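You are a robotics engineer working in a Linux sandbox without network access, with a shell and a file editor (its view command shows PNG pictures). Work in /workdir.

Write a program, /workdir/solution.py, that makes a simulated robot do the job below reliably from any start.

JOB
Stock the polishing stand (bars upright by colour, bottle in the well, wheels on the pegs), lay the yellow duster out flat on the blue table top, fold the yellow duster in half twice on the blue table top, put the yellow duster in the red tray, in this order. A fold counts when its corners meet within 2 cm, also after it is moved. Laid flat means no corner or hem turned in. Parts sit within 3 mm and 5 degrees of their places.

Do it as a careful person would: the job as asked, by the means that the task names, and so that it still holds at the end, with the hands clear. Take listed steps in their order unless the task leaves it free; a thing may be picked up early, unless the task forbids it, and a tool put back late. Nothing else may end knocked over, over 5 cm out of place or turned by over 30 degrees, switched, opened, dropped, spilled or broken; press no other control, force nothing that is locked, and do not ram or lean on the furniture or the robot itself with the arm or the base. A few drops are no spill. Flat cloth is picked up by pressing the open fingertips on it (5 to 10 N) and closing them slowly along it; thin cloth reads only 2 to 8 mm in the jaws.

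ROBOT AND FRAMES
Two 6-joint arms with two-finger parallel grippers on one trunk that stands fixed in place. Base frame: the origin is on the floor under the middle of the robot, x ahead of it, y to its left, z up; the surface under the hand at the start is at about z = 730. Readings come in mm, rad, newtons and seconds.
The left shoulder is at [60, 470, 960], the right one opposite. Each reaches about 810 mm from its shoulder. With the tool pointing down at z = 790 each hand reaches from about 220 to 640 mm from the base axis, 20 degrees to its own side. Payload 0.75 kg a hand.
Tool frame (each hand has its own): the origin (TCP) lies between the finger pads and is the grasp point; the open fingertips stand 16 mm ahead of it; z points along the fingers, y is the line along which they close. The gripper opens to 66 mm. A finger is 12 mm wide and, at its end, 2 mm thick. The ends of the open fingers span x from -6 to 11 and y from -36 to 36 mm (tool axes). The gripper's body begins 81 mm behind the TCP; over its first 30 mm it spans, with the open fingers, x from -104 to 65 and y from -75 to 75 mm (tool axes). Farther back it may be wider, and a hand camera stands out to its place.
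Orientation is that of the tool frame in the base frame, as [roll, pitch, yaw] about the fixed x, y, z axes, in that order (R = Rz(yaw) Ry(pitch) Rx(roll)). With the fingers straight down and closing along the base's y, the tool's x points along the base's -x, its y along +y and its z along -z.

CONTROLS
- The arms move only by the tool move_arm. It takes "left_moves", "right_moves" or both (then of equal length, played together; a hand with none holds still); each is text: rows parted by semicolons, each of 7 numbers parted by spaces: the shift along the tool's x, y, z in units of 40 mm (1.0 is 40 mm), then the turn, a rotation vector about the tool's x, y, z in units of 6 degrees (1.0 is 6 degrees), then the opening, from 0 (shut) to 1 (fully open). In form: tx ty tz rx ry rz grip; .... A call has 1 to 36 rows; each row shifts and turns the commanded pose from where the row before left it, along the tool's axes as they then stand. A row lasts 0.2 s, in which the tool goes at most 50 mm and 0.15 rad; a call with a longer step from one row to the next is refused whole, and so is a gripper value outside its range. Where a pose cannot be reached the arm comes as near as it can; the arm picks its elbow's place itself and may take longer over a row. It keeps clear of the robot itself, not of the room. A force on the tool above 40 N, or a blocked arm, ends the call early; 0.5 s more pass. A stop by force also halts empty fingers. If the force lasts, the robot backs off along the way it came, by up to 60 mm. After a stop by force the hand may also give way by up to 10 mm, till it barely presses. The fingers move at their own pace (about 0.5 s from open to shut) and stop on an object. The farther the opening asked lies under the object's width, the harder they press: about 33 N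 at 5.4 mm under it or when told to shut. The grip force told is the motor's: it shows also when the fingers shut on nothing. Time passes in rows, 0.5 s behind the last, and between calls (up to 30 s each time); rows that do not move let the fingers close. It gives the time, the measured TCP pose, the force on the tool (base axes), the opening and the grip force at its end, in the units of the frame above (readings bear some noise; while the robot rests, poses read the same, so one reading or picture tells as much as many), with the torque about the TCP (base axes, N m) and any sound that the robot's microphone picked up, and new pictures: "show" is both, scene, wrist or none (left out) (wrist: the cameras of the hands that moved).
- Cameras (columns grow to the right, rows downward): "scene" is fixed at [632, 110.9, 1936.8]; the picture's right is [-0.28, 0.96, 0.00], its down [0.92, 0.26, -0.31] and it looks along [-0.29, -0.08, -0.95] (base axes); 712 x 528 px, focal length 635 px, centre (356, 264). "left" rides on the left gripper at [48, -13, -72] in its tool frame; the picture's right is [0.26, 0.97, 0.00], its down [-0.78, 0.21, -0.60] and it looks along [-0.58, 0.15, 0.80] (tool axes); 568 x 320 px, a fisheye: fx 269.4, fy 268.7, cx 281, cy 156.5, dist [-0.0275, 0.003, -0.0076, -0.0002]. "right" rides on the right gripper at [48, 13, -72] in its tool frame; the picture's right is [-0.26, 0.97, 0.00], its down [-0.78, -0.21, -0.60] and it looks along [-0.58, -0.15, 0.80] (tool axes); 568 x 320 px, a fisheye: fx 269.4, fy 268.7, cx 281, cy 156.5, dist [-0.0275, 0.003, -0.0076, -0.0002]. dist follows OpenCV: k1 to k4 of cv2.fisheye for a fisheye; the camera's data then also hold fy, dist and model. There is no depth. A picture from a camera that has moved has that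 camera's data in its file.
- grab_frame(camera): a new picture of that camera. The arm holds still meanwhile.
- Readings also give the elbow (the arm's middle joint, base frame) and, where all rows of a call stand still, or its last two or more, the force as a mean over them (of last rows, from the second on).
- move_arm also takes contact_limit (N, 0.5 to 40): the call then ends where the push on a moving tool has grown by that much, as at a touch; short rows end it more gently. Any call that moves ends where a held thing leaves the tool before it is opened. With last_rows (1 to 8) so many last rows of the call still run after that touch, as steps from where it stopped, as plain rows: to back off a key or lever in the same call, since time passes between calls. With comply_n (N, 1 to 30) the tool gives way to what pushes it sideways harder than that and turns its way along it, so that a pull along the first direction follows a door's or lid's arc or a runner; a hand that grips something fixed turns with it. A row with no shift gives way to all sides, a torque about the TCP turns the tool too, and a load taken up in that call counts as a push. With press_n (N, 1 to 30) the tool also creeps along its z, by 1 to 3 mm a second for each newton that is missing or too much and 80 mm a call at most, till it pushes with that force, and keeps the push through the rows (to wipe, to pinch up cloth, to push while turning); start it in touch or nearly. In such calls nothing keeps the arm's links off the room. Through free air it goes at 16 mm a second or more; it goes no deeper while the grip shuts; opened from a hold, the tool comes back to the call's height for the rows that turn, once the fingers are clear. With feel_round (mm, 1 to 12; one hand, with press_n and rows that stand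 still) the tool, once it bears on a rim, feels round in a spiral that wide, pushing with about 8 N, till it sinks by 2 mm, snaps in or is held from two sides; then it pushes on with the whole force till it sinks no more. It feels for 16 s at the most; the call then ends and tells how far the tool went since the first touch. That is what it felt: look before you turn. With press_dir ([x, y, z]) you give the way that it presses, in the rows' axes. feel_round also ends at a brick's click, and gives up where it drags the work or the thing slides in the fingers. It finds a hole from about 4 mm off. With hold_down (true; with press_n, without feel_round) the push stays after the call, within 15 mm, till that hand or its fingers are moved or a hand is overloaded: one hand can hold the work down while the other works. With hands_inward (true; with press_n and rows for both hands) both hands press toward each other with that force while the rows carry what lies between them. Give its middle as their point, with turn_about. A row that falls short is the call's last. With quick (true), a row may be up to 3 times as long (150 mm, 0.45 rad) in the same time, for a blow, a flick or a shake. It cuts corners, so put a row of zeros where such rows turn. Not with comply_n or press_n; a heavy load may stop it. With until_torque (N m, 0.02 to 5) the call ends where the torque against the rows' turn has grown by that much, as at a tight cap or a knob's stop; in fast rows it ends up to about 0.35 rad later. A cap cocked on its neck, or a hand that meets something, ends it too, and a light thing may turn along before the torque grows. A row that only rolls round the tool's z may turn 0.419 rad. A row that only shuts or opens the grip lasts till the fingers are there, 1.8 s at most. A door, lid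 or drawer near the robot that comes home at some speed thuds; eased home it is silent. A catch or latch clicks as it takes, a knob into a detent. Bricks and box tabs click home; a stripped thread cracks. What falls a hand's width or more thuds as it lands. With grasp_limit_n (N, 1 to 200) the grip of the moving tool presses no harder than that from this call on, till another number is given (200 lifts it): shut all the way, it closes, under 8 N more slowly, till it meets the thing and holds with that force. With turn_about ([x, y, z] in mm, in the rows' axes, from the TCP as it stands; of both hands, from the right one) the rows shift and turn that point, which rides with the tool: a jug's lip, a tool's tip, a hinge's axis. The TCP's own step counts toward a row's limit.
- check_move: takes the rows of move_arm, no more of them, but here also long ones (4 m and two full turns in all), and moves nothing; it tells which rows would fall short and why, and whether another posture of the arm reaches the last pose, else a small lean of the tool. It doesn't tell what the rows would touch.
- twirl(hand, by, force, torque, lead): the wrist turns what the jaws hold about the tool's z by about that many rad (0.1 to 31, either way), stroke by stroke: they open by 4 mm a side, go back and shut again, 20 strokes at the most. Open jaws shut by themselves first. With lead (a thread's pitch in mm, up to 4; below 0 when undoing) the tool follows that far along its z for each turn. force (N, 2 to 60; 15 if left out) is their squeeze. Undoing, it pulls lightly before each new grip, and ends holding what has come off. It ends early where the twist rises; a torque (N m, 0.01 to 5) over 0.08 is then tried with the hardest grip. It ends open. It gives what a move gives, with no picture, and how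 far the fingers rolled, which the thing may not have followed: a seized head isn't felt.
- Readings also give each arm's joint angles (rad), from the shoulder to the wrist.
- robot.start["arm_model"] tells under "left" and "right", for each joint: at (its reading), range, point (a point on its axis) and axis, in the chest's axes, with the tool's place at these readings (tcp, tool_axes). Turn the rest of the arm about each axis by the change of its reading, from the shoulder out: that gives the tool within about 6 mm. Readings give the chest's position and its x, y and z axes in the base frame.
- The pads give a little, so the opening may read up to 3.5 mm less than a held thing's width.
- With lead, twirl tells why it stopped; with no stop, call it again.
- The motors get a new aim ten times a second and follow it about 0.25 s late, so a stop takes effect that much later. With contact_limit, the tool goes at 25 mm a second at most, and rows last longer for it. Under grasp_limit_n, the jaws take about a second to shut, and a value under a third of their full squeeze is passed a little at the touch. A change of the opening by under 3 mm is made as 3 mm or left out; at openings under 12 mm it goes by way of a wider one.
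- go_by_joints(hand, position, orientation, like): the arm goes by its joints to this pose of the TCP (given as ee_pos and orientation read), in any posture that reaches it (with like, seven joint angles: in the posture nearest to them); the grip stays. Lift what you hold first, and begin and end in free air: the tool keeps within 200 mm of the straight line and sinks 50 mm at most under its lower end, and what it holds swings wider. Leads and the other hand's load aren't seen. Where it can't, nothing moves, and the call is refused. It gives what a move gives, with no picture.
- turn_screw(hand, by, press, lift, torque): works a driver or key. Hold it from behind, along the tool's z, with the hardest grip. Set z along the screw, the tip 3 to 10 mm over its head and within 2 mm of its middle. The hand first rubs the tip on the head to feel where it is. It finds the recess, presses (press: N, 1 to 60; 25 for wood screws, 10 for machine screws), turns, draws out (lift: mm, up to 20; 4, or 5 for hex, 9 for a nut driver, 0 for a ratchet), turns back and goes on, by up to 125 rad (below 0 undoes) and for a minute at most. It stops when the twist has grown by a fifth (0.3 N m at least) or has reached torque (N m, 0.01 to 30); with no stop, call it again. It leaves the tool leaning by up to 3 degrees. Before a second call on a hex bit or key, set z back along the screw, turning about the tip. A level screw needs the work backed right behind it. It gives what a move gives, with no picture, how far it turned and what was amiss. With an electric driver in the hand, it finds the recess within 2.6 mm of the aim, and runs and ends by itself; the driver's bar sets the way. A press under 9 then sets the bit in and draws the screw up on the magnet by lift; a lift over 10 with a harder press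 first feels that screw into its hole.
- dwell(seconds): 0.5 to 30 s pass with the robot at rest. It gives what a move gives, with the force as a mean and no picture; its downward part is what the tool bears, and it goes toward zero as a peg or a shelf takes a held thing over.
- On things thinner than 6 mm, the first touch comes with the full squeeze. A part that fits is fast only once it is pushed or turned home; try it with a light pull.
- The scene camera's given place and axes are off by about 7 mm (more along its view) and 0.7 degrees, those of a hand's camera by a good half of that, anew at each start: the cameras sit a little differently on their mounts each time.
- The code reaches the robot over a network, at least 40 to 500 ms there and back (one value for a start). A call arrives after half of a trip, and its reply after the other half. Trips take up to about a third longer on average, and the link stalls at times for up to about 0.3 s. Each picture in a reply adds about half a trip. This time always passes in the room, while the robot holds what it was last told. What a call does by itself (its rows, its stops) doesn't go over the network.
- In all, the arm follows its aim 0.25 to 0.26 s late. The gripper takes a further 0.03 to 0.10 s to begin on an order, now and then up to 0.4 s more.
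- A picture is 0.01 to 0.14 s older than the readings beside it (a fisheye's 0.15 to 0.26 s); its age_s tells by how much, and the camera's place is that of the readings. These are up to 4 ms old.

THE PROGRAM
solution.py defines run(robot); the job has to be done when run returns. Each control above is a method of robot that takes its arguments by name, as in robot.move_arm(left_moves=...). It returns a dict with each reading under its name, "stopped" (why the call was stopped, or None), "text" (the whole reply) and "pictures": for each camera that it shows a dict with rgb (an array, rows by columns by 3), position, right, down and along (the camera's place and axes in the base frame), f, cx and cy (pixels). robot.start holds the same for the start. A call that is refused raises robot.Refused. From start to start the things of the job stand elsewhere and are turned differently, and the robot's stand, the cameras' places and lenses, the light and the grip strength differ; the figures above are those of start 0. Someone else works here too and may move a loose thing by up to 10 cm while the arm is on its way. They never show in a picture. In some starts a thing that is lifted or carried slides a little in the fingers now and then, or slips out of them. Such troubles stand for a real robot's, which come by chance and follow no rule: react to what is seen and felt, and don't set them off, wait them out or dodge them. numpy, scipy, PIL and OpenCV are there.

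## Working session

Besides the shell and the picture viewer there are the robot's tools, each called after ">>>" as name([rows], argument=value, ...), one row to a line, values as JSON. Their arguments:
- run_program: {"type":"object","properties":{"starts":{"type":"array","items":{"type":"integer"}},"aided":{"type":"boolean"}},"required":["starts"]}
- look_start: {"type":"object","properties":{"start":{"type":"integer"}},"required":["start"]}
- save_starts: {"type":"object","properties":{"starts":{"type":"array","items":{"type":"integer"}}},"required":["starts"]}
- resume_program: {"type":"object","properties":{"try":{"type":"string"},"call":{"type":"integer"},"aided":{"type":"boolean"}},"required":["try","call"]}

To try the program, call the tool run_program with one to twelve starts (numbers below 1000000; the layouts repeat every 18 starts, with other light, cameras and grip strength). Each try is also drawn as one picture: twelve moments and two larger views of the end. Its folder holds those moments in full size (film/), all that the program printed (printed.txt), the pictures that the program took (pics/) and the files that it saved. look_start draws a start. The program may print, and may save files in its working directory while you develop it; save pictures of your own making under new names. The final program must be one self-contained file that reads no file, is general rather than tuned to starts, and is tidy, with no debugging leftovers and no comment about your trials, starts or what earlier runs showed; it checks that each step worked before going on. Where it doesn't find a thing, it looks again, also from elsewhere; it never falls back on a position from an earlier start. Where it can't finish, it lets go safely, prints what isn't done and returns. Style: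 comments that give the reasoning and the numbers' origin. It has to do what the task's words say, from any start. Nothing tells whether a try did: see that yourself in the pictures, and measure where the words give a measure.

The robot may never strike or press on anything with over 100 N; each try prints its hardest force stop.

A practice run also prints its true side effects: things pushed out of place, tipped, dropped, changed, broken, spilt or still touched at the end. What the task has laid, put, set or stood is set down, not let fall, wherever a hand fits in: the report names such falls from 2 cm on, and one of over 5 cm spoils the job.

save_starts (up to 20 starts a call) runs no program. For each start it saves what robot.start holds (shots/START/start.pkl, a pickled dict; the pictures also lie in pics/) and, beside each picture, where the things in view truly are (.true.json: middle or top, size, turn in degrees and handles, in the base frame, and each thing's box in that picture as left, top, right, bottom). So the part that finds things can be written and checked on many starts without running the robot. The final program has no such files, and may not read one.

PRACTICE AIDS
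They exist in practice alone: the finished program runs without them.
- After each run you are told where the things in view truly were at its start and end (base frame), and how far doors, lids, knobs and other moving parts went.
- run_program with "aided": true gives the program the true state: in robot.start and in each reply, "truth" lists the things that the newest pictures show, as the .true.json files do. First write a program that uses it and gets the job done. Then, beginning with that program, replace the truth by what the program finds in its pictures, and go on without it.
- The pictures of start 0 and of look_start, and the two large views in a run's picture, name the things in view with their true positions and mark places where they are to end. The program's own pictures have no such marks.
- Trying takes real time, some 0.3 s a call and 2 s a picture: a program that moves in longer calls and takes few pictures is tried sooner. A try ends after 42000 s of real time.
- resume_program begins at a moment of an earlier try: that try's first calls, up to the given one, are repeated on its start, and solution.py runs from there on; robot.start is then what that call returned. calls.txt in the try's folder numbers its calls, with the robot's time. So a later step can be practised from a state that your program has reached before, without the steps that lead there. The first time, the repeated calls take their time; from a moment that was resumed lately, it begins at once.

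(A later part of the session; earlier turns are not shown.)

>>> run_program(starts=[18,19,20,21,22,24,25,26,28,30,32,35], aided=true)

```text
start 18: the program ran to its end; ended at 1120 s after 504 calls; force stops 0; side effects: none; picture: runs/089_start18/film.png
truly, at the start (base frame, mm): compound bar middle [380.0, -221.0, 766.0], turned -118.0 degrees; compound bar middle [386.0, -277.0, 766.0], turned 44.0 degrees; compound bar middle [316.0, 28.0, 766.0], turned 109.0 degrees; felt wheel middle [332.0, -69.0, 739.0], turned 58.0 degrees; felt wheel middle [305.0, -216.0, 739.0], turned 76.0 degrees; felt wheel middle [303.0, -331.0, 739.0], turned 110.0 degrees; polish bottle middle [433.0, -381.0, 770.0], turned -48.0 degrees; yellow duster middle [505.0, 97.0, 750.0], its own corners [[527.0, 59.0, 731.0], [508.0, -37.0, 733.0], [458.0, 104.0, 799.0], [561.0, 197.0, 731.0]], 30% lying open; blue table top top [493.0, 80.0, 730.0], turned 90.0 degrees; red tray top [450.0, 375.0, 734.0], turned 90.0 degrees; red tray middle [450.0, 375.0, 742.0], turned -90.0 degrees
truly, at the end (base frame, mm): compound bar middle [562.0, -142.0, 774.0], turned -90.0 degrees; compound bar middle [562.0, -203.0, 774.0], turned 90.0 degrees; compound bar middle [562.0, -261.0, 774.0], turned 90.0 degrees; felt wheel middle [499.0, -230.0, 747.0], turned 17.0 degrees; felt wheel middle [501.0, -314.0, 747.0], turned 41.0 degrees; felt wheel middle [500.0, -145.0, 747.0], turned 90.0 degrees; polish bottle middle [561.0, -330.0, 778.0], turned -29.0 degrees; yellow duster middle [447.0, 382.0, 741.0], its own corners [[385.0, 320.0, 745.0], [369.0, 335.0, 745.0], [379.0, 295.0, 735.0], [384.0, 312.0, 737.0]], 27% lying open; blue table top top [493.0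, 80.0, 730.0], turned 90.0 degrees; red tray top [450.0, 375.0, 734.0], turned 90.0 degrees; brown spares box left lid wing middle [332.0, -685.0, 731.0], turned to 0.0 degrees (shut 90.0, open 0.0); white tray middle [192.0, 682.0, 740.0], turned 0.0 degrees; brown spares box left back ear middle [322.0, -795.0, 731.0], turned to 0.0 degrees (shut 90.0, open 0.0); brown spares box lid middle [428.0, -688.0, 731.0], turned to 0.0 degrees (shut 90.0, open 0.0); brown spares box lid flap middle [428.0, -587.0, 731.0], turned to 0.0 degrees (shut 90.0, open 0.0); brown spares box back wall middle [428.0, -795.0, 731.0], turned to -0.0 degrees (shut 90.0, open 0.0)
truly, parts that move: brown spares box left lid wing turns from 90 (shut) to 0 (open) degrees: 0 at the start, 0 to 0 on the way, 0 at the end; brown spares box lid flap turns from 90 (shut) to 0 (open) degrees: 0 at the start, 0 to 0 on the way, 0 at the end; brown spares box lid turns from 90 (shut) to 0 (open) degrees: 0 at the start, 0 to 0 on the way, 0 at the end; brown spares box left back ear turns from 90 (shut) to 0 (open) degrees: 0 at the start, 0 to 0 on the way, 0 at the end; brown spares box right lid wing turns from 90 (shut) to 0 (open) degrees: 0 at the start, 0 to 0 on the way, 0 at the end; brown spares box back wall turns from 90 (shut) to 0 (open) degrees: -0 at the start, -0 to -0 on the way, -0 at the end; brown spares box left side turns from 90 (shut) to 0 (open) degrees: 0 at the start, 0 to 0 on the way, 0 at the end; brown spares box right back ear turns from 90 (shut) to 0 (open) degrees: 0 at the start, 0 to 0 on the way, 0 at the end

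start 19: the program ran to its end; ended at 1057 s after 430 calls; force stops 0; side effects: none; picture: runs/089_start19/film.png
truly, at the start (base frame, mm): compound bar middle [346.0, -251.0, 766.0], turned -25.0 degrees; compound bar middle [393.0, -380.0, 766.0], turned -12.0 degrees; compound bar middle [450.0, -95.0, 766.0], turned 85.0 degrees; felt wheel middle [331.0, -138.0, 739.0], turned 109.0 degrees; felt wheel middle [269.0, -234.0, 739.0], turned -90.0 degrees; felt wheel middle [272.0, -318.0, 739.0], turned 6.0 degrees; polish bottle middle [459.0, -450.0, 770.0], turned 62.0 degrees; yellow duster middle [494.0, 43.0, 746.0], its own corners [[521.0, 17.0, 731.0], [486.0, -81.0, 769.0], [434.0, 42.0, 763.0], [547.0, 149.0, 731.0]], 29% lying open; blue table top top [442.0, 30.0, 730.0], turned 90.0 degrees; red tray top [400.0, 325.0, 734.0], turned 90.0 degrees; red tray middle [400.0, 325.0, 742.0], turned -90.0 degrees
truly, at the end (base frame, mm): compound bar middle [512.0, -192.0, 774.0], turned -92.0 degrees; compound bar middle [512.0, -252.0, 774.0], turned 89.0 degrees; compound bar middle [512.0, -312.0, 774.0], turned 91.0 degrees; felt wheel middle [451.0, -280.0, 747.0], turned 38.0 degrees; felt wheel middle [449.0, -196.0, 747.0], turned -81.0 degrees; felt wheel middle [450.0, -364.0, 747.0], turned 16.0 degrees; polish bottle middle [510.0, -380.0, 778.0], turned 104.0 degrees; yellow duster middle [385.0, 329.0, 740.0], its own corners [[307.0, 274.0, 745.0], [299.0, 267.0, 748.0], [324.0, 257.0, 740.0], [324.0, 271.0, 738.0]], 28% lying open; blue table top top [442.0, 30.0, 730.0], turned 90.0 degrees; red tray top [400.0, 325.0, 734.0], turned 90.0 degrees; brown spares box left lid wing middle [282.0,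 -735.0, 731.0], turned to 0.0 degrees (shut 90.0, open 0.0); brown spares box lid flap middle [378.0, -637.0, 731.0], turned to 0.0 degrees (shut 90.0, open 0.0); white tray middle [142.0, 632.0, 740.0], turned 0.0 degrees; brown spares box lid middle [378.0, -738.0, 731.0], turned to 0.0 degrees (shut 90.0, open 0.0); brown spares box left back ear middle [272.0, -845.0, 731.0], turned to 0.0 degrees (shut 90.0, open 0.0); brown spares box right lid wing middle [474.0, -735.0, 731.0], turned to 0.0 degrees (shut 90.0, open 0.0)
truly, parts that move: brown spares box left lid wing turns from 90 (shut) to 0 (open) degrees: 0 at the start, 0 to 0 on the way, 0 at the end; brown spares box lid flap turns from 90 (shut) to 0 (open) degrees: 0 at the start, 0 to 0 on the way, 0 at the end; brown spares box lid turns from 90 (shut) to 0 (open) degrees: 0 at the start, 0 to 0 on the way, 0 at the end; brown spares box right lid wing turns from 90 (shut) to 0 (open) degrees: 0 at the start, 0 to 0 on the way, 0 at the end; brown spares box left back ear turns from 90 (shut) to 0 (open) degrees: 0 at the start, 0 to 0 on the way, 0 at the end; brown spares box back wall turns from 90 (shut) to 0 (open) degrees: -0 at the start, -0 to -0 on the way, -0 at the end; brown spares box right back ear turns from 90 (shut) to 0 (open) degrees: 0 at the start, 0 to 0 on the way, 0 at the end

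start 20: the program ran to its end; ended at 1157 s after 454 calls; force stops 0; side effects: none; picture: runs/089_start20/film.png
truly, at the start (base frame, mm): compound bar middle [365.0, -97.0, 766.0], turned -58.0 degrees; compound bar middle [350.0, -277.0, 766.0], turned -146.0 degrees; compound bar middle [358.0, 100.0, 766.0], turned -93.0 degrees; felt wheel middle [356.0, 11.0, 739.0], turned 157.0 degrees; felt wheel middle [262.0, -129.0, 739.0], turned -120.0 degrees; felt wheel middle [262.0, -318.0, 739.0], turned -33.0 degrees; polish bottle middle [355.0, -344.0, 770.0], turned -60.0 degrees; yellow duster middle [482.0, 165.0, 745.0], its own corners [[507.0, 137.0, 731.0], [481.0, 27.0, 754.0], [413.0, 162.0, 759.0], [507.0, 285.0, 731.0]], 32% lying open; blue table top top [442.0, 130.0, 730.0], turned 90.0 degrees; red tray top [400.0, 425.0, 734.0], turned 90.0 degrees; red tray middle [400.0, 425.0, 742.0], turned -90.0 degrees
truly, at the end (base frame, mm): compound bar middle [512.0, -92.0, 774.0], turned -89.0 degrees; compound bar middle [513.0, -153.0, 774.0], turned -90.0 degrees; compound bar middle [513.0, -212.0, 774.0], turned -91.0 degrees; felt wheel middle [450.0, -180.0, 747.0], turned 113.0 degrees; felt wheel middle [450.0, -265.0, 747.0], turned 40.0 degrees; felt wheel middle [449.0, -96.0, 747.0], turned 121.0 degrees; polish bottle middle [511.0, -280.0, 778.0], turned -19.0 degrees; yellow duster middle [397.0, 426.0, 741.0], its own corners [[320.0, 343.0, 735.0], [340.0, 352.0, 740.0], [350.0, 353.0, 757.0], [324.0, 379.0, 751.0]], 27% lying open; blue table top top [442.0, 130.0, 730.0], turned 90.0 degrees; red tray top [400.0, 425.0, 734.0], turned 90.0 degrees; brown spares box left lid wing middle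 [282.0, -635.0, 731.0], turned to 0.0 degrees (shut 90.0, open 0.0); brown spares box lid middle [378.0, -638.0, 731.0], turned to 0.0 degrees (shut 90.0, open 0.0); brown spares box left back ear middle [272.0, -745.0, 731.0], turned to 0.0 degrees (shut 90.0, open 0.0); brown spares box lid flap middle [378.0, -537.0, 731.0], turned to 0.0 degrees (shut 90.0, open 0.0); brown spares box back wall middle [378.0, -745.0, 731.0], turned to -0.0 degrees (shut 90.0, open 0.0); white tray middle [142.0, 732.0, 740.0], turned 0.0 degrees
truly, parts that move: brown spares box left lid wing turns from 90 (shut) to 0 (open) degrees: 0 at the start, 0 to 0 on the way, 0 at the end; brown spares box lid turns from 90 (shut) to 0 (open) degrees: 0 at the start, 0 to 0 on the way, 0 at the end; brown spares box left back ear turns from 90 (shut) to 0 (open) degrees: 0 at the start, 0 to 0 on the way, 0 at the end; brown spares box lid flap turns from 90 (shut) to 0 (open) degrees: 0 at the start, 0 to 0 on the way, 0 at the end; brown spares box back wall turns from 90 (shut) to 0 (open) degrees: -0 at the start, -0 to -0 on the way, -0 at the end; brown spares box right lid wing turns from 90 (shut) to 0 (open) degrees: 0 at the start, 0 to 0 on the way, 0 at the end; brown spares box left side turns from 90 (shut) to 0 (open) degrees: 0 at the start, 0 to 0 on the way, 0 at the end; brown spares box right back ear turns from 90 (shut) to 0 (open) degrees: 0 at the start, 0 to 0 on the way, 0 at the end

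start 21: the program ran to its end; ended at 846 s after 370 calls; force stops 0; side effects: none; picture: runs/089_start21/film.png
truly, at the start (base frame, mm): compound bar middle [408.0, 40.0, 766.0], turned 84.0 degrees; compound bar middle [397.0, -142.0, 766.0], turned -137.0 degrees; compound bar middle [400.0, 148.0, 766.0], turned -72.0 degrees; felt wheel middle [334.0, 76.0, 739.0], turned -101.0 degrees; felt wheel middle [392.0, -36.0, 739.0], turned 82.0 degrees; felt wheel middle [315.0, -138.0, 739.0], turned 66.0 degrees; polish bottle middle [335.0, -211.0, 770.0], turned -4.0 degrees; yellow duster middle [527.0, 267.0, 745.0], its own corners [[549.0, 228.0, 731.0], [515.0, 124.0, 733.0], [478.0, 260.0, 764.0], [602.0, 371.0, 731.0]], 30% lying open; blue table top top [493.0, 230.0, 730.0], turned 90.0 degrees; red tray top [450.0, 525.0, 734.0], turned 90.0 degrees; red tray middle [450.0, 525.0, 742.0], turned -90.0 degrees
truly, at the end (base frame, mm): compound bar middle [562.0, 8.0, 774.0], turned 92.0 degrees; compound bar middle [562.0, -51.0, 774.0], turned 91.0 degrees; compound bar middle [562.0, -112.0, 774.0], turned -90.0 degrees; felt wheel middle [500.0, -80.0, 747.0], turned -144.0 degrees; felt wheel middle [500.0, -164.0, 747.0], turned 50.0 degrees; felt wheel middle [500.0, 5.0, 747.0], turned 111.0 degrees; polish bottle middle [561.0, -180.0, 778.0], turned -8.0 degrees; yellow duster middle [363.0, 208.0, 734.0], its own corners [[285.0, 348.0, 733.0], [295.0, 334.0, 734.0], [350.0, 69.0, 736.0], [306.0, 57.0, 737.0]], 50% lying open; blue table top top [493.0, 230.0, 730.0], turned 90.0 degrees; red tray top [450.0, 525.0, 734.0], turned 90.0 degrees; brown spares box left back ear middle [322.0, -645.0,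 731.0], turned to 0.0 degrees (shut 90.0, open 0.0); brown spares box left lid wing middle [332.0, -535.0, 731.0], turned to 0.0 degrees (shut 90.0, open 0.0); brown spares box left side middle [321.0, -757.0, 731.0], turned to 0.0 degrees (shut 90.0, open 0.0); brown spares box back wall middle [428.0, -645.0, 731.0], turned to -0.0 degrees (shut 90.0, open 0.0); brown spares box lid middle [428.0, -538.0, 731.0], turned to 0.0 degrees (shut 90.0, open 0.0); brown spares box middle [428.0, -757.0, 731.0], turned 0.0 degrees
truly, parts that move: brown spares box left back ear turns from 90 (shut) to 0 (open) degrees: 0 at the start, 0 to 0 on the way, 0 at the end; brown spares box left lid wing turns from 90 (shut) to 0 (open) degrees: 0 at the start, 0 to 0 on the way, 0 at the end; brown spares box left side turns from 90 (shut) to 0 (open) degrees: 0 at the start, 0 to 0 on the way, 0 at the end; brown spares box back wall turns from 90 (shut) to 0 (open) degrees: -0 at the start, -0 to -0 on the way, -0 at the end; brown spares box lid turns from 90 (shut) to 0 (open) degrees: 0 at the start, 0 to 0 on the way, 0 at the end; brown spares box lid flap turns from 90 (shut) to 0 (open) degrees: 0 at the start, 0 to 0 on the way, 0 at the end; brown spares box right lid wing turns from 90 (shut) to 0 (open) degrees: 0 at the start, 0 to 0 on the way, 0 at the end

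start 22: the program ran to its end; ended at 915 s after 403 calls; force stops 0; side effects: none; picture: runs/089_start22/film.png
truly, at the start (base frame, mm): compound bar middle [313.0, -194.0, 766.0], turned -53.0 degrees; compound bar middle [411.0, -243.0, 766.0], turned 65.0 degrees; compound bar middle [345.0, 22.0, 766.0], turned -35.0 degrees; felt wheel middle [321.0, -43.0, 739.0], turned -92.0 degrees; felt wheel middle [394.0, -142.0, 739.0], turned 127.0 degrees; felt wheel middle [308.0, -267.0, 739.0], turned -152.0 degrees; polish bottle middle [435.0, -299.0, 770.0], turned -135.0 degrees; yellow duster middle [404.0, 155.0, 745.0], its own corners [[432.0, 129.0, 731.0], [417.0, 13.0, 736.0], [339.0, 176.0, 763.0], [452.0, 263.0, 731.0]], 30% lying open; blue table top top [493.0, 130.0, 730.0], turned 90.0 degrees; red tray top [450.0, 425.0, 734.0], turned 90.0 degrees; red tray middle [450.0, 425.0, 742.0], turned -90.0 degrees
truly, at the end (base frame, mm): compound bar middle [561.0, -92.0, 774.0], turned 91.0 degrees; compound bar middle [562.0, -151.0, 774.0], turned -90.0 degrees; compound bar middle [563.0, -211.0, 774.0], turned 90.0 degrees; felt wheel middle [501.0, -180.0, 747.0], turned -128.0 degrees; felt wheel middle [501.0, -264.0, 747.0], turned 94.0 degrees; felt wheel middle [500.0, -96.0, 747.0], turned -177.0 degrees; polish bottle middle [560.0, -280.0, 778.0], turned -116.0 degrees; yellow duster middle [447.0, 424.0, 740.0], its own corners [[380.0, 355.0, 745.0], [382.0, 367.0, 750.0], [382.0, 340.0, 737.0], [390.0, 343.0, 744.0]], 26% lying open; blue table top top [493.0, 130.0, 730.0], turned 90.0 degrees; red tray top [450.0, 425.0, 734.0], turned 90.0 degrees; brown spares box left lid wing middle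 [332.0, -635.0, 731.0], turned to 0.0 degrees (shut 90.0, open 0.0); brown spares box left back ear middle [322.0, -745.0, 731.0], turned to 0.0 degrees (shut 90.0, open 0.0); white tray middle [192.0, 732.0, 740.0], turned 0.0 degrees; brown spares box lid middle [428.0, -638.0, 731.0], turned to 0.0 degrees (shut 90.0, open 0.0); brown spares box lid flap middle [428.0, -537.0, 731.0], turned to 0.0 degrees (shut 90.0, open 0.0); brown spares box back wall middle [428.0, -745.0, 731.0], turned to -0.0 degrees (shut 90.0, open 0.0)
truly, parts that move: brown spares box left lid wing turns from 90 (shut) to 0 (open) degrees: 0 at the start, 0 to 0 on the way, 0 at the end; brown spares box left back ear turns from 90 (shut) to 0 (open) degrees: 0 at the start, 0 to 0 on the way, 0 at the end; brown spares box lid turns from 90 (shut) to 0 (open) degrees: 0 at the start, 0 to 0 on the way, 0 at the end; brown spares box lid flap turns from 90 (shut) to 0 (open) degrees: 0 at the start, 0 to 0 on the way, 0 at the end; brown spares box back wall turns from 90 (shut) to 0 (open) degrees: -0 at the start, -0 to -0 on the way, -0 at the end; brown spares box right lid wing turns from 90 (shut) to 0 (open) degrees: 0 at the start, 0 to 0 on the way, 0 at the end; brown spares box left side turns from 90 (shut) to 0 (open) degrees: 0 at the start, 0 to 0 on the way, 0 at the end

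start 24: the program ran to its end; ended at 1108 s after 415 calls; force stops 0; side effects: none; picture: runs/089_start24/film.png
truly, at the start (base frame, mm): compound bar middle [270.0, -117.0, 766.0], turned 112.0 degrees; compound bar middle [383.0, -219.0, 766.0], turned -3.0 degrees; compound bar middle [321.0, 54.0, 766.0], turned -34.0 degrees; felt wheel middle [253.0, 27.0, 739.0], turned -88.0 degrees; felt wheel middle [255.0, -198.0, 739.0], turned 69.0 degrees; felt wheel middle [274.0, -278.0, 739.0], turned 18.0 degrees; polish bottle middle [344.0, -304.0, 770.0], turned 123.0 degrees; yellow duster middle [466.0, 169.0, 747.0], its own corners [[489.0, 138.0, 731.0], [419.0, 59.0, 762.0], [417.0, 203.0, 785.0], [535.0, 276.0, 731.0]], 24% lying open; blue table top top [442.0, 130.0, 730.0], turned 90.0 degrees; red tray top [400.0, 425.0, 734.0], turned 90.0 degrees; red tray middle [400.0, 425.0, 742.0], turned -90.0 degrees
truly, at the end (base frame, mm): compound bar middle [511.0, -93.0, 774.0], turned 90.0 degrees; compound bar middle [513.0, -152.0, 774.0], turned 90.0 degrees; compound bar middle [512.0, -212.0, 774.0], turned 91.0 degrees; felt wheel middle [451.0, -180.0, 747.0], turned -102.0 degrees; felt wheel middle [449.0, -96.0, 747.0], turned 83.0 degrees; felt wheel middle [450.0, -264.0, 747.0], turned 31.0 degrees; polish bottle middle [510.0, -280.0, 778.0], turned 148.0 degrees; yellow duster middle [373.0, 424.0, 740.0], its own corners [[311.0, 341.0, 739.0], [317.0, 362.0, 746.0], [318.0, 344.0, 745.0], [314.0, 346.0, 742.0]], 26% lying open; blue table top top [442.0, 130.0, 730.0], turned 90.0 degrees; red tray top [400.0, 425.0, 734.0], turned 90.0 degrees; brown spares box left lid wing middle [282.0,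 -635.0, 731.0], turned to 0.0 degrees (shut 90.0, open 0.0); brown spares box lid middle [378.0, -638.0, 731.0], turned to 0.0 degrees (shut 90.0, open 0.0); brown spares box left back ear middle [272.0, -745.0, 731.0], turned to 0.0 degrees (shut 90.0, open 0.0); brown spares box lid flap middle [378.0, -537.0, 731.0], turned to 0.0 degrees (shut 90.0, open 0.0); brown spares box back wall middle [378.0, -745.0, 731.0], turned to -0.0 degrees (shut 90.0, open 0.0); white tray middle [142.0, 732.0, 740.0], turned 0.0 degrees
truly, parts that move: brown spares box left lid wing turns from 90 (shut) to 0 (open) degrees: 0 at the start, 0 to 0 on the way, 0 at the end; brown spares box lid turns from 90 (shut) to 0 (open) degrees: 0 at the start, 0 to 0 on the way, 0 at the end; brown spares box left back ear turns from 90 (shut) to 0 (open) degrees: 0 at the start, 0 to 0 on the way, 0 at the end; brown spares box lid flap turns from 90 (shut) to 0 (open) degrees: 0 at the start, 0 to 0 on the way, 0 at the end; brown spares box back wall turns from 90 (shut) to 0 (open) degrees: -0 at the start, -0 to -0 on the way, -0 at the end; brown spares box right lid wing turns from 90 (shut) to 0 (open) degrees: 0 at the start, 0 to 0 on the way, 0 at the end

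start 25: the program ran to its end; ended at 1032 s after 422 calls; force stops 0; side effects: none; picture: runs/089_start25/film.png
truly, at the start (base frame, mm): compound bar middle [200.0, -67.0, 766.0], turned -53.0 degrees; compound bar middle [324.0, -287.0, 766.0], turned -116.0 degrees; compound bar middle [327.0, -80.0, 766.0], turned -99.0 degrees; felt wheel middle [246.0, 30.0, 739.0], turned -53.0 degrees; felt wheel middle [318.0, -196.0, 739.0], turned 88.0 degrees; felt wheel middle [236.0, -333.0, 739.0], turned 119.0 degrees; polish bottle middle [335.0, -372.0, 770.0], turned 44.0 degrees; yellow duster middle [428.0, 96.0, 746.0], its own corners [[445.0, 62.0, 731.0], [417.0, -46.0, 733.0], [407.0, 166.0, 766.0], [493.0, 189.0, 731.0]], 31% lying open; blue table top top [393.0, 80.0, 730.0], turned 90.0 degrees; red tray top [350.0, 375.0, 734.0], turned 90.0 degrees; brown spares box lid flap middle [328.0, -587.0, 731.0], turned to 0.0 degrees (shut 90.0, open 0.0); brown spares box right lid wing middle [424.0, -685.0, 731.0], turned to 0.0 degrees (shut 90.0, open 0.0); brown spares box lid middle [328.0, -688.0, 731.0], turned to 0.0 degrees (shut 90.0, open 0.0); brown spares box left lid wing middle [232.0, -685.0, 731.0], turned to 0.0 degrees (shut 90.0, open 0.0); red tray middle [350.0, 375.0, 742.0], turned -90.0 degrees; brown spares box right back ear middle [434.0, -795.0, 731.0], turned to 0.0 degrees (shut 90.0, open 0.0)
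truly, at the end (base frame, mm): compound bar middle [462.0, -141.0, 774.0], turned -90.0 degrees; compound bar middle [463.0, -202.0, 774.0], turned -90.0 degrees; compound bar middle [462.0, -262.0, 774.0], turned -90.0 degrees; felt wheel middle [400.0, -145.0, 747.0], turned 147.0 degrees; felt wheel middle [400.0, -315.0, 747.0], turned 51.0 degrees; felt wheel middle [399.0, -230.0, 747.0], turned -102.0 degrees; polish bottle middle [461.0, -330.0, 778.0], turned 74.0 degrees; yellow duster middle [345.0, 384.0, 741.0], its own corners [[273.0, 305.0, 742.0], [305.0, 307.0, 738.0], [289.0, 306.0, 738.0], [301.0, 309.0, 748.0]], 26% lying open; blue table top top [393.0, 80.0, 730.0], turned 90.0 degrees; red tray top [350.0, 375.0, 734.0], turned 90.0 degrees; brown spares box lid flap middle [328.0, -587.0, 731.0], turned to 0.0 degrees (shut 90.0, open 0.0); brown spares box lid middle [328.0, -688.0, 731.0], turned to 0.0 degrees (shut 90.0, open 0.0); brown spares box left lid wing middle [232.0, -685.0, 731.0], turned to 0.0 degrees (shut 90.0, open 0.0); brown spares box right lid wing middle [424.0, -685.0, 731.0], turned to 0.0 degrees (shut 90.0, open 0.0); brown spares box back wall middle [328.0, -795.0, 731.0], turned to -0.0 degrees (shut 90.0, open 0.0); brown spares box left back ear middle [222.0, -795.0, 731.0], turned to 0.0 degrees (shut 90.0, open 0.0)
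truly, parts that move: brown spares box lid flap turns from 90 (shut) to 0 (open) degrees: 0 at the start, 0 to 0 on the way, 0 at the end; brown spares box right lid wing turns from 90 (shut) to 0 (open) degrees: 0 at the start, 0 to 0 on the way, 0 at the end; brown spares box lid turns from 90 (shut) to 0 (open) degrees: 0 at the start, 0 to 0 on the way, 0 at the end; brown spares box left lid wing turns from 90 (shut) to 0 (open) degrees: 0 at the start, 0 to 0 on the way, 0 at the end; brown spares box right back ear turns from 90 (shut) to 0 (open) degrees: 0 at the start, 0 to 0 on the way, 0 at the end; brown spares box left back ear turns from 90 (shut) to 0 (open) degrees: 0 at the start, 0 to 0 on the way, 0 at the end; brown spares box back wall turns from 90 (shut) to 0 (open) degrees: -0 at the start, -0 to -0 on the way, -0 at the end

start 26: the program ran to its end; ended at 1204 s after 487 calls; force stops 0; side effects: none; picture: runs/089_start26/film.png
truly, at the start (base frame, mm): compound bar middle [299.0, -40.0, 766.0], turned -81.0 degrees; compound bar middle [442.0, -165.0, 766.0], turned 36.0 degrees; compound bar middle [427.0, -28.0, 766.0], turned -56.0 degrees; felt wheel middle [317.0, 35.0, 739.0], turned 20.0 degrees; felt wheel middle [316.0, -105.0, 739.0], turned 102.0 degrees; felt wheel middle [308.0, -229.0, 739.0], turned 75.0 degrees; polish bottle middle [445.0, -232.0, 770.0], turned 38.0 degrees; yellow duster middle [459.0, 188.0, 746.0], its own corners [[466.0, 164.0, 731.0], [401.0, 98.0, 770.0], [427.0, 219.0, 760.0], [536.0, 281.0, 731.0]], 31% lying open; blue table top top [492.0, 180.0, 730.0], turned 90.0 degrees; red tray top [450.0, 475.0, 734.0], turned 90.0 degrees; red tray middle [450.0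, 475.0, 742.0], turned -90.0 degrees
truly, at the end (base frame, mm): compound bar middle [562.0, -41.0, 774.0], turned 91.0 degrees; compound bar middle [562.0, -102.0, 774.0], turned -90.0 degrees; compound bar middle [562.0, -162.0, 774.0], turned -90.0 degrees; felt wheel middle [500.0, -129.0, 747.0], turned -29.0 degrees; felt wheel middle [500.0, -46.0, 747.0], turned 71.0 degrees; felt wheel middle [500.0, -214.0, 747.0], turned 54.0 degrees; polish bottle middle [561.0, -229.0, 778.0], turned 56.0 degrees; yellow duster middle [514.0, 226.0, 740.0], its own corners [[478.0, 233.0, 740.0], [608.0, 289.0, 731.0], [427.0, 184.0, 731.0], [401.0, 86.0, 741.0]], 41% lying open; blue table top top [492.0, 180.0, 730.0], turned 90.0 degrees; red tray top [450.0, 475.0, 734.0], turned 90.0 degrees; brown spares box left back ear middle [322.0, -695.0, 731.0], turned to 0.0 degrees (shut 90.0, open 0.0); brown spares box left lid wing middle [332.0, -585.0, 731.0], turned to 0.0 degrees (shut 90.0, open 0.0); brown spares box back wall middle [428.0, -695.0, 731.0], turned to -0.0 degrees (shut 90.0, open 0.0); white tray middle [192.0, 782.0, 740.0], turned 0.0 degrees; brown spares box lid middle [428.0, -588.0, 731.0], turned to 0.0 degrees (shut 90.0, open 0.0); brown spares box left side middle [322.0, -807.0, 731.0], turned to 0.0 degrees (shut 90.0, open 0.0)
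truly, parts that move: brown spares box left back ear turns from 90 (shut) to 0 (open) degrees: 0 at the start, 0 to 0 on the way, 0 at the end; brown spares box left lid wing turns from 90 (shut) to 0 (open) degrees: 0 at the start, 0 to 0 on the way, 0 at the end; brown spares box lid turns from 90 (shut) to 0 (open) degrees: 0 at the start, 0 to 0 on the way, 0 at the end; brown spares box back wall turns from 90 (shut) to 0 (open) degrees: -0 at the start, -0 to -0 on the way, -0 at the end; brown spares box left side turns from 90 (shut) to 0 (open) degrees: 0 at the start, 0 to 0 on the way, 0 at the end; brown spares box lid flap turns from 90 (shut) to 0 (open) degrees: 0 at the start, 0 to 0 on the way, 0 at the end; brown spares box right lid wing turns from 90 (shut) to 0 (open) degrees: 0 at the start, 0 to 0 on the way, 0 at the end; brown spares box front wall turns from 90 (shut) to 0 (open) degrees: -0 at the start, -0 to -0 on the way, -0 at the end

start 28: the program ran to its end; ended at 1344 s after 473 calls; force stops 0; side effects: none; picture: runs/089_start28/film.png
truly, at the start (base frame, mm): compound bar middle [349.0, -170.0, 766.0], turned 67.0 degrees; compound bar middle [390.0, -274.0, 766.0], turned -53.0 degrees; compound bar middle [391.0, -39.0, 766.0], turned -106.0 degrees; felt wheel middle [259.0, -108.0, 739.0], turned 2.0 degrees; felt wheel middle [256.0, -188.0, 739.0], turned 94.0 degrees; felt wheel middle [317.0, -275.0, 739.0], turned 72.0 degrees; polish bottle middle [299.0, -360.0, 770.0], turned -42.0 degrees; yellow duster middle [465.0, 96.0, 748.0], its own corners [[476.0, 79.0, 731.0], [472.0, -24.0, 731.0], [410.0, 76.0, 790.0], [486.0, 240.0, 731.0]], 27% lying open; blue table top top [442.0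, 80.0, 730.0], turned 90.0 degrees; red tray top [400.0, 375.0, 734.0], turned 90.0 degrees; red tray middle [400.0, 375.0, 742.0], turned -90.0 degrees
truly, at the end (base frame, mm): compound bar middle [512.0, -142.0, 774.0], turned 91.0 degrees; compound bar middle [512.0, -202.0, 774.0], turned 90.0 degrees; compound bar middle [512.0, -262.0, 774.0], turned -90.0 degrees; felt wheel middle [451.0, -230.0, 747.0], turned -11.0 degrees; felt wheel middle [450.0, -146.0, 747.0], turned 104.0 degrees; felt wheel middle [451.0, -314.0, 747.0], turned 47.0 degrees; polish bottle middle [511.0, -330.0, 778.0], turned -17.0 degrees; yellow duster middle [457.0, 85.0, 740.0], its own corners [[316.0, -50.0, 735.0], [403.0, 92.0, 742.0], [581.0, 254.0, 734.0], [464.0, 61.0, 731.0]], 39% lying open; blue table top top [442.0, 80.0, 730.0], turned 90.0 degrees; red tray top [400.0, 375.0, 734.0], turned 90.0 degrees; brown spares box left lid wing middle [282.0, -685.0, 731.0], turned to 0.0 degrees (shut 90.0, open 0.0); white tray middle [142.0, 682.0, 740.0], turned 0.0 degrees; brown spares box lid flap middle [378.0, -587.0, 731.0], turned to 0.0 degrees (shut 90.0, open 0.0); brown spares box lid middle [378.0, -688.0, 731.0], turned to 0.0 degrees (shut 90.0, open 0.0); brown spares box left back ear middle [272.0, -795.0, 731.0], turned to 0.0 degrees (shut 90.0, open 0.0); brown spares box back wall middle [378.0, -795.0, 731.0], turned to -0.0 degrees (shut 90.0, open 0.0)
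truly, parts that move: brown spares box left lid wing turns from 90 (shut) to 0 (open) degrees: 0 at the start, 0 to 0 on the way, 0 at the end; brown spares box lid flap turns from 90 (shut) to 0 (open) degrees: 0 at the start, 0 to 0 on the way, 0 at the end; brown spares box lid turns from 90 (shut) to 0 (open) degrees: 0 at the start, 0 to 0 on the way, 0 at the end; brown spares box left back ear turns from 90 (shut) to 0 (open) degrees: 0 at the start, 0 to 0 on the way, 0 at the end; brown spares box back wall turns from 90 (shut) to 0 (open) degrees: -0 at the start, -0 to -0 on the way, -0 at the end; brown spares box right lid wing turns from 90 (shut) to 0 (open) degrees: 0 at the start, 0 to 0 on the way, 0 at the end; brown spares box right back ear turns from 90 (shut) to 0 (open) degrees: 0 at the start, 0 to 0 on the way, 0 at the end

start 30: the program ran to its end; ended at 1117 s after 425 calls; force stops 0; side effects: none; picture: runs/089_start30/film.png
truly, at the start (base frame, mm): compound bar middle [317.0, -146.0, 766.0], turned -97.0 degrees; compound bar middle [318.0, -277.0, 766.0], turned -119.0 degrees; compound bar middle [337.0, -81.0, 766.0], turned 106.0 degrees; felt wheel middle [254.0, -140.0, 739.0], turned -4.0 degrees; felt wheel middle [236.0, -265.0, 739.0], turned 100.0 degrees; felt wheel middle [296.0, -342.0, 739.0], turned 86.0 degrees; polish bottle middle [274.0, -411.0, 770.0], turned 124.0 degrees; yellow duster middle [437.0, 42.0, 744.0], its own corners [[463.0, 10.0, 731.0], [443.0, -96.0, 733.0], [366.0, 31.0, 746.0], [494.0, 162.0, 731.0]], 28% lying open; blue table top top [392.0, 30.0, 730.0], turned 90.0 degrees; red tray top [350.0, 325.0, 734.0], turned 90.0 degrees; red tray middle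 [350.0, 325.0, 742.0], turned -90.0 degrees
truly, at the end (base frame, mm): compound bar middle [461.0, -192.0, 774.0], turned -90.0 degrees; compound bar middle [462.0, -252.0, 774.0], turned -88.0 degrees; compound bar middle [463.0, -313.0, 774.0], turned 90.0 degrees; felt wheel middle [400.0, -280.0, 747.0], turned 3.0 degrees; felt wheel middle [400.0, -196.0, 747.0], turned -112.0 degrees; felt wheel middle [401.0, -363.0, 747.0], turned 65.0 degrees; polish bottle middle [461.0, -380.0, 778.0], turned 161.0 degrees; yellow duster middle [433.0, 64.0, 739.0], its own corners [[354.0, -107.0, 732.0], [463.0, -8.0, 731.0], [538.0, 234.0, 731.0], [448.0, -5.0, 750.0]], 38% lying open; blue table top top [392.0, 30.0, 730.0], turned 90.0 degrees; red tray top [350.0, 325.0, 734.0], turned 90.0 degrees; brown spares box lid flap middle [328.0, -636.0, 731.0], turned to 0.0 degrees (shut 90.0, open 0.0); brown spares box lid middle [328.0, -738.0, 731.0], turned to 0.0 degrees (shut 90.0, open 0.0); brown spares box left lid wing middle [232.0, -735.0, 731.0], turned to 0.0 degrees (shut 90.0, open 0.0); brown spares box right lid wing middle [425.0, -735.0, 731.0], turned to 0.0 degrees (shut 90.0, open 0.0); brown spares box back wall middle [328.0, -845.0, 731.0], turned to -0.0 degrees (shut 90.0, open 0.0); brown spares box left back ear middle [222.0, -845.0, 731.0], turned to 0.0 degrees (shut 90.0, open 0.0)
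truly, parts that move: brown spares box lid flap turns from 90 (shut) to 0 (open) degrees: 0 at the start, 0 to 0 on the way, 0 at the end; brown spares box left lid wing turns from 90 (shut) to 0 (open) degrees: 0 at the start, 0 to 0 on the way, 0 at the end; brown spares box lid turns from 90 (shut) to 0 (open) degrees: 0 at the start, 0 to 0 on the way, 0 at the end; brown spares box right lid wing turns from 90 (shut) to 0 (open) degrees: 0 at the start, 0 to 0 on the way, 0 at the end; brown spares box back wall turns from 90 (shut) to 0 (open) degrees: -0 at the start, -0 to -0 on the way, -0 at the end; brown spares box left side turns from 90 (shut) to 0 (open) degrees: 0 at the start, 0 to 0 on the way, 0 at the end; brown spares box right back ear turns from 90 (shut) to 0 (open) degrees: 0 at the start, 0 to 0 on the way, 0 at the end; brown spares box left back ear turns from 90 (shut) to 0 (open) degrees: 0 at the start, 0 to 0 on the way, 0 at the end

start 32: the program did not end by itself; ended at 405 s after 239 calls; force stops 0; side effects: none; picture: runs/089_start32/film.png
truly, at the start (base frame, mm): compound bar middle [445.0, 32.0, 766.0], turned 137.0 degrees; compound bar middle [444.0, -128.0, 766.0], turned -6.0 degrees; compound bar middle [417.0, -54.0, 766.0], turned -107.0 degrees; felt wheel middle [330.0, 157.0, 739.0], turned -156.0 degrees; felt wheel middle [351.0, -107.0, 739.0], turned -137.0 degrees; felt wheel middle [327.0, -242.0, 739.0], turned 165.0 degrees; polish bottle middle [398.0, -195.0, 770.0], turned 3.0 degrees; yellow duster middle [512.0, 187.0, 750.0], its own corners [[528.0, 154.0, 734.0], [502.0, 55.0, 733.0], [471.0, 214.0, 771.0], [568.0, 287.0, 731.0]], 30% lying open; blue table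 top top [493.0, 180.0, 730.0], turned 90.0 degrees; red tray top [450.0, 475.0, 734.0], turned 90.0 degrees
truly, at the end (base frame, mm): compound bar middle [562.0, -42.0, 774.0], turned 91.0 degrees; compound bar middle [562.0, -101.0, 774.0], turned 91.0 degrees; compound bar middle [562.0, -162.0, 774.0], turned -90.0 degrees; felt wheel middle [501.0, -130.0, 747.0], turned 155.0 degrees; felt wheel middle [500.0, -45.0, 747.0], turned -160.0 degrees; felt wheel middle [500.0, -215.0, 747.0], turned 141.0 degrees; polish bottle middle [561.0, -230.0, 778.0], turned 4.0 degrees; yellow duster middle [481.0, 189.0, 737.0], its own corners [[502.0, 339.0, 731.0], [439.0, 86.0, 733.0], [314.0, 148.0, 735.0], [586.0, 172.0, 733.0]], 40% lying open; blue table top top [493.0, 180.0, 730.0], turned 90.0 degrees; red tray top [450.0, 475.0, 734.0], turned 90.0 degrees; brown spares box left back ear middle [322.0, -695.0, 731.0], turned to 0.0 degrees (shut 90.0, open 0.0); brown spares box left lid wing middle [332.0, -585.0, 731.0], turned to 0.0 degrees (shut 90.0, open 0.0); red tray middle [450.0, 475.0, 742.0], turned -90.0 degrees; brown spares box lid middle [428.0, -588.0, 731.0], turned to 0.0 degrees (shut 90.0, open 0.0); brown spares box back wall middle [428.0, -695.0, 731.0], turned to -0.0 degrees (shut 90.0, open 0.0); brown spares box left side middle [321.0, -807.0, 731.0], turned to 0.0 degrees (shut 90.0, open 0.0)
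truly, parts that move: brown spares box left lid wing turns from 90 (shut) to 0 (open) degrees: 0 at the start, 0 to 0 on the way, 0 at the end; brown spares box left back ear turns from 90 (shut) to 0 (open) degrees: 0 at the start, 0 to 0 on the way, 0 at the end; brown spares box lid turns from 90 (shut) to 0 (open) degrees: 0 at the start, 0 to 0 on the way, 0 at the end; brown spares box back wall turns from 90 (shut) to 0 (open) degrees: -0 at the start, -0 to -0 on the way, -0 at the end; brown spares box left side turns from 90 (shut) to 0 (open) degrees: 0 at the start, 0 to 0 on the way, 0 at the end; brown spares box lid flap turns from 90 (shut) to 0 (open) degrees: 0 at the start, 0 to 0 on the way, 0 at the end; brown spares box right lid wing turns from 90 (shut) to 0 (open) degrees: 0 at the start, 0 to 0 on the way, 0 at the end

start 35: the program ran to its end; ended at 1297 s after 567 calls; force stops 0; side effects: none; picture: runs/089_start35/film.png
truly, at the start (base frame, mm): compound bar middle [407.0, -51.0, 766.0], turned -80.0 degrees; compound bar middle [421.0, -119.0, 766.0], turned -76.0 degrees; compound bar middle [377.0, 6.0, 766.0], turned -104.0 degrees; felt wheel middle [392.0, 130.0, 739.0], turned 67.0 degrees; felt wheel middle [311.0, -42.0, 739.0], turned -116.0 degrees; felt wheel middle [343.0, -187.0, 739.0], turned 129.0 degrees; polish bottle middle [435.0, -209.0, 770.0], turned -18.0 degrees; yellow duster middle [508.0, 230.0, 747.0], its own corners [[535.0, 212.0, 731.0], [530.0, 92.0, 731.0], [436.0, 221.0, 767.0], [556.0, 346.0, 731.0]], 30% lying open; blue table top top [493.0, 230.0, 730.0], turned 90.0 degrees; red tray top [450.0, 525.0, 734.0], turned 90.0 degrees; red tray middle [450.0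, 525.0, 742.0], turned -90.0 degrees
truly, at the end (base frame, mm): compound bar middle [563.0, 8.0, 774.0], turned 89.0 degrees; compound bar middle [562.0, -52.0, 774.0], turned -88.0 degrees; compound bar middle [562.0, -112.0, 774.0], turned -89.0 degrees; felt wheel middle [500.0, -79.0, 747.0], turned 25.0 degrees; felt wheel middle [501.0, 4.0, 747.0], turned -80.0 degrees; felt wheel middle [500.0, -164.0, 747.0], turned 100.0 degrees; polish bottle middle [561.0, -180.0, 778.0], turned -4.0 degrees; yellow duster middle [452.0, 520.0, 739.0], its own corners [[380.0, 457.0, 751.0], [388.0, 446.0, 752.0], [388.0, 451.0, 737.0], [383.0, 448.0, 735.0]], 26% lying open; blue table top top [493.0, 230.0, 730.0], turned 90.0 degrees; red tray top [450.0, 525.0, 734.0], turned 90.0 degrees; brown spares box left back ear middle [322.0, -645.0, 731.0], turned to 0.0 degrees (shut 90.0, open 0.0); brown spares box left lid wing middle [332.0, -535.0, 731.0], turned to 0.0 degrees (shut 90.0, open 0.0); brown spares box left side middle [321.0, -757.0, 731.0], turned to 0.0 degrees (shut 90.0, open 0.0); brown spares box back wall middle [428.0, -645.0, 731.0], turned to -0.0 degrees (shut 90.0, open 0.0); brown spares box lid middle [428.0, -538.0, 731.0], turned to 0.0 degrees (shut 90.0, open 0.0); brown spares box middle [428.0, -757.0, 731.0], turned 0.0 degrees
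truly, parts that move: brown spares box left back ear turns from 90 (shut) to 0 (open) degrees: 0 at the start, 0 to 0 on the way, 0 at the end; brown spares box left lid wing turns from 90 (shut) to 0 (open) degrees: 0 at the start, 0 to 0 on the way, 0 at the end; brown spares box left side turns from 90 (shut) to 0 (open) degrees: 0 at the start, 0 to 0 on the way, 0 at the end; brown spares box back wall turns from 90 (shut) to 0 (open) degrees: -0 at the start, -0 to -0 on the way, -0 at the end; brown spares box lid turns from 90 (shut) to 0 (open) degrees: 0 at the start, 0 to 0 on the way, 0 at the end; brown spares box lid flap turns from 90 (shut) to 0 (open) degrees: 0 at the start, 0 to 0 on the way, 0 at the end; brown spares box right lid wing turns from 90 (shut) to 0 (open) degrees: 0 at the start, 0 to 0 on the way, 0 at the end
```

```bash
cd /workdir; for d in runs/089_*; do echo "$(basename $d) $(grep -o 'DOING [A-Z!]*' $d/out.txt | tail -1) $(grep -c FLAT $d/out.txt) $(tail -1 $d/out.txt | cut -c1-60)"; done; tail -5 runs/089_start32/out.txt | cut -c1-200; tail -3 runs/089_start32/calls.txt; cat runs/089_start32/printed.txt | tail -5; tail -4 runs/039_start14/out.txt | cut -c1-200; tail -2 runs/039_start14/calls.txt;  grep -B1 -A12 Traceback runs/089_start21/out.txt | cut -c1-150 | tail -12; python3 dev/t45.py 089 2>/dev/null || (cd dev; python3 t45.py 089)
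```

```text
089_start18 DOING TTTTWLI 1 [503 1116s 1926w] PEEK [391.4 311.5]
089_start19 DOING TWILILIOIWI 1 [429 1053s 1910w] PEEK [311.3 279. ]
089_start20 DOING TTTTTILI 1 [453 1153s 1868w] PEEK [333.3 360.3]
089_start21 DOING TWFLI 1 
089_start22 DOING TTWTWWI 1 [402 911s 1761w] PEEK [395.8 356. ]
089_start24 DOING TTW!WFLI 1 [414 1104s 1960w] PEEK [334.  358.7]
089_start25 DOING TTTWWWFL 1 [421 1028s 2053w] PEEK [279.4 323. ]
089_start26 DOING TTWF!ILIFW!TWFILLWT!T 1 
089_start28 DOING TWL!TTWWTTTWWIW!TTWT 1 
089_start30 DOING TTWL!W!FWTTTTTTTTTTT 1 
089_start32 DOING TT 0 [236 395s 525w] sheet CLOTH [[468, 191, 334], [513, 190, 179
089_start35 DOING T!TRTWTTWTTRWTWFLI 1 [566 1294s 2518w] PEEK [400.5 463.3]
[229 377s 485w] CHECKPOINT 
[229 377s 485w] DOING TT
[233 385s 495w] pressed left [351.3 178.5 731.5] [ 2.5 -1.   1.5] [-1.5  1.5 12.7] heading 31.90 lean 0.00
[234 388s 505w] pinched left [ 2.7 -0.3  1.5] [-0.9  1.4  8.6] 2.30
[236 395s 525w] sheet CLOTH [[468, 191, 334], [513, 190, 179], [522, 131, 131], [528, 198, 286]] sides [161, 77, 169, 77] top 448.00 open 0.11
237 399.9 s move_arm
238 402.0 s move_arm
239 404.9 s move_arm
[205 356s 423w] DOING T
[209 369s 440w] pressed left [506.3  87.5 731.9] [ 0.8 -0.7  1.9] [-5.5  6.1  8.4] heading 171.33 lean 0.00
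[210 381s 495w] pinched left [ 2.8 -2.6  1.9] [-3.7  3.2  8. ] 5.10
[212 388s 522w] hung! CLOTH [[298, -1, 157], [283, 6, 371], [244, -33, 158], [269, -8, 34]] sides [215, 220, 129, 127] top 403.00 open 0.14
216 402.8 s move_arm
217 402.9 s grab_frame
  File "solution.py", line 2524, in run
    folds(w, cloth)
    ~~~~~^^^^^^^^^^
  File "solution.py", line 2510, in folds
    w.fold_along(cloth); cloth = rel(w, 'f2')
    ~~~~~~~~~~~~^^^^^^^
  File "solution.py", line 2345, in fold_along
    end, way = self.duster().end(-out, size[0], middle, 60)
               ~~~~~~~~~~~~~~~~~^^^^^^^^^^^^^^^^^^^^^^^^^^^
  File "solution.py", line 1640, in end
    raise Lost
<run_path>.Lost
089_start18 7 [1.7 1.2 0. ] retries 6 drops 0
089_start19 7 [0.9 1.5 0. ] retries 0 drops 0
089_start20 7 [2.8 1.4 0. ] retries 6 drops 0
089_start21 7 [0.5 1.3 0. ] retries 5 drops 0
089_start22 7 [1.3 1.2 0. ] retries 1 drops 0
089_start24 7 [1.6 1.4 0. ] retries 2 drops 0
089_start25 7 [1.2 0.8 0. ] retries 1 drops 0
089_start26 7 [0.8 1.8 0. ] retries 1 drops 0
089_start28 7 [0.9 1.3 0. ] retries 0 drops 0
089_start30 7 [0.8 2.8 0. ] retries 0 drops 0
089_start32 7 [1.7 1.1 0. ] retries 2 drops 0
089_start35 7 [2.1 2.  0. ] retries 2 drops 2
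```

```bash
cd /workdir && for d in runs/089_*; do grep -q FLAT $d/out.txt && { echo "== $(basename $d)"; sed -n '/FLAT/,$p' $d/out.txt | grep '\] = \|tabs\|pinched [lr]\|out of reach\|TIGHT' | sed -E 's/^\[([0-9]+) [^]]*\]/\1/; s/, /,/g; s/ +/ /g' | awk '/= /{sub(/\[\[.*\]\] /,"");print;next}/pinched/{printf "w%s ",$NF;next}{printf "%s ",$0}' | cut -c1-170; }; done
```

```text
== 089_start18
w2.70 w2.90 424 tabs [34.6 43.4] 433 = f1 top 23.00 {'10': 25,'32': 17} [149. 296.]
446 = s1 top 15.00 {'10': 18,'32': 12} [149. 294.]
w3.60 458 tabs [54.1] 466 = f2 top 51.00 {'10': 23,'20': 22,'21': 35,'30': 16,'31': 26,'32': 11} [149. 153.]
478 = s2 top 36.00 {'10': 24,'20': 18,'21': 30,'30': 13,'31': 21,'32': 12} [150. 153.]
485 = s3 top 36.00 {'10': 21,'20': 19,'21': 28,'30': 14,'31': 19,'32': 13} [149. 154.]
w7.80 501 = tray top 37.00 {'10': 22,'20': 28,'21': 42,'30': 11,'31': 29,'32': 18} [149. 158.]
== 089_start19
w4.00 w2.30 350 tabs [30.3 36. ] 359 = f1 top 17.00 {'21': 22,'30': 37} [143. 302.]
372 = s1 top 15.00 {'21': 41,'30': 34} [160. 300.]
w6.70 384 tabs [46.2] 392 = f2 top 42.00 {'10': 51,'20': 42,'21': 43,'30': 36,'31': 42,'32': 16} [163. 149.]
404 = s2 top 35.00 {'10': 31,'20': 18,'21': 45,'30': 19,'31': 39,'32': 13} [163. 150.]
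411 = s3 top 33.00 {'10': 27,'20': 19,'21': 43,'30': 20,'31': 38,'32': 11} [163. 149.]
w11.90 427 = tray top 33.00 {'10': 11,'20': 25,'21': 28,'30': 19,'31': 27,'32': 14} [160. 148.]
== 089_start20
w2.90 w2.60 376 tabs [58.7 28.7] 385 = f1 top 28.00 {'10': 27,'32': 47} [149. 297.]
397 = s1 top 21.00 {'10': 26,'32': 36} [149. 294.]
w3.80 408 tabs [52.6] 416 = f2 top 45.00 {'10': 26,'20': 55,'21': 35,'30': 69,'31': 53,'32': 33} [151. 150.]
428 = s2 top 31.00 {'10': 20,'20': 34,'21': 18,'30': 37,'31': 28,'32': 25} [151. 150.]
435 = s3 top 31.00 {'10': 19,'20': 34,'21': 18,'30': 33,'31': 26,'32': 24} [151. 150.]
w7.70 451 = tray top 38.00 {'10': 22,'20': 39,'21': 20,'30': 40,'31': 33,'32': 37} [152. 147.]
== 089_start21
w5.60 w2.30 336 tabs [29.6 39.9] 345 = f1 top 22.00 {'10': 16,'32': 46} [146. 297.]
357 = s1 top 18.00 {'10': 21,'32': 45} [147. 293.]
w13.40 368 tabs [46.9] 
== 089_start22
w4.90 w1.80 323 tabs [34.7 31.3] 332 = f1 top 20.00 {'10': 16,'32': 25} [147. 294.]
345 = s1 top 17.00 {'10': 10,'32': 18} [147. 293.]
w3.60 357 tabs [58.] 365 = f2 top 35.00 {'10': 89,'20': 23,'21': 102,'30': 16,'31': 97,'32': 15} [149. 146.]
377 = s2 top 23.00 {'10': 10,'20': 16,'21': 24,'30': 16,'31': 18,'32': 12} [150. 147.]
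384 = s3 top 23.00 {'10': 8,'20': 15,'21': 21,'30': 15,'31': 17,'32': 10} [150. 147.]
w8.30 400 = tray top 31.00 {'10': 13,'20': 17,'21': 30,'30': 16,'31': 26,'32': 11} [151. 150.]
== 089_start24
w3.00 w3.00 335 tabs [27.3 39.8] 344 = f1 top 18.00 {'21': 6,'30': 12} [146. 297.]
356 = s1 top 15.00 {'21': 13,'30': 8} [148. 293.]
w4.00 368 tabs [52.5] 376 = f2 top 32.00 {'10': 24,'20': 17,'21': 20,'30': 9,'31': 20,'32': 9} [148. 149.]
389 = s2 top 20.00 {'10': 18,'20': 13,'21': 18,'30': 7,'31': 17,'32': 6} [148. 149.]
396 = s3 top 20.00 {'10': 16,'20': 11,'21': 15,'30': 7,'31': 15,'32': 5} [149. 149.]
w9.90 412 = tray top 31.00 {'10': 23,'20': 10,'21': 18,'30': 7,'31': 17,'32': 5} [150. 150.]
== 089_start25
w2.10 w8.70 342 tabs [34.6 58.6] 351 = f1 top 26.00 {'10': 39,'32': 16} [147. 293.]
364 = s1 top 25.00 {'10': 27,'32': 18} [148. 289.]
w8.70 376 tabs [53.1] 384 = f2 top 54.00 {'10': 25,'20': 46,'21': 49,'30': 72,'31': 64,'32': 44} [148. 143.]
396 = s2 top 24.00 {'10': 30,'20': 16,'21': 17,'30': 31,'31': 15,'32': 21} [153. 146.]
403 = s3 top 24.00 {'10': 30,'20': 18,'21': 16,'30': 31,'31': 13,'32': 18} [153. 146.]
w8.10 419 = tray top 30.00 {'10': 32,'20': 17,'21': 16,'30': 29,'31': 11,'32': 16} [155. 150.]
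== 089_start26
== 089_start28
== 089_start30
== 089_start35
w3.10 w4.90 489 tabs [37. 37.1] 498 = f1 top 25.00 {'10': 34,'32': 16} [148. 296.]
510 = s1 top 25.00 {'10': 36,'32': 15} [148. 294.]
w13.90 521 tabs [48.3] 529 = f2 top 35.00 {'10': 18,'20': 29,'21': 34,'30': 33,'31': 41,'32': 9} [152. 144.]
541 = s2 top 22.00 {'10': 4,'20': 18,'21': 16,'30': 14,'31': 13,'32': 10} [150. 148.]
548 = s3 top 22.00 {'10': 4,'20': 17,'21': 15,'30': 13,'31': 11,'32': 8} [150. 148.]
w7.90 564 = tray top 34.00 {'10': 14,'20': 17,'21': 16,'30': 19,'31': 18,'32': 6} [150. 150.]
```

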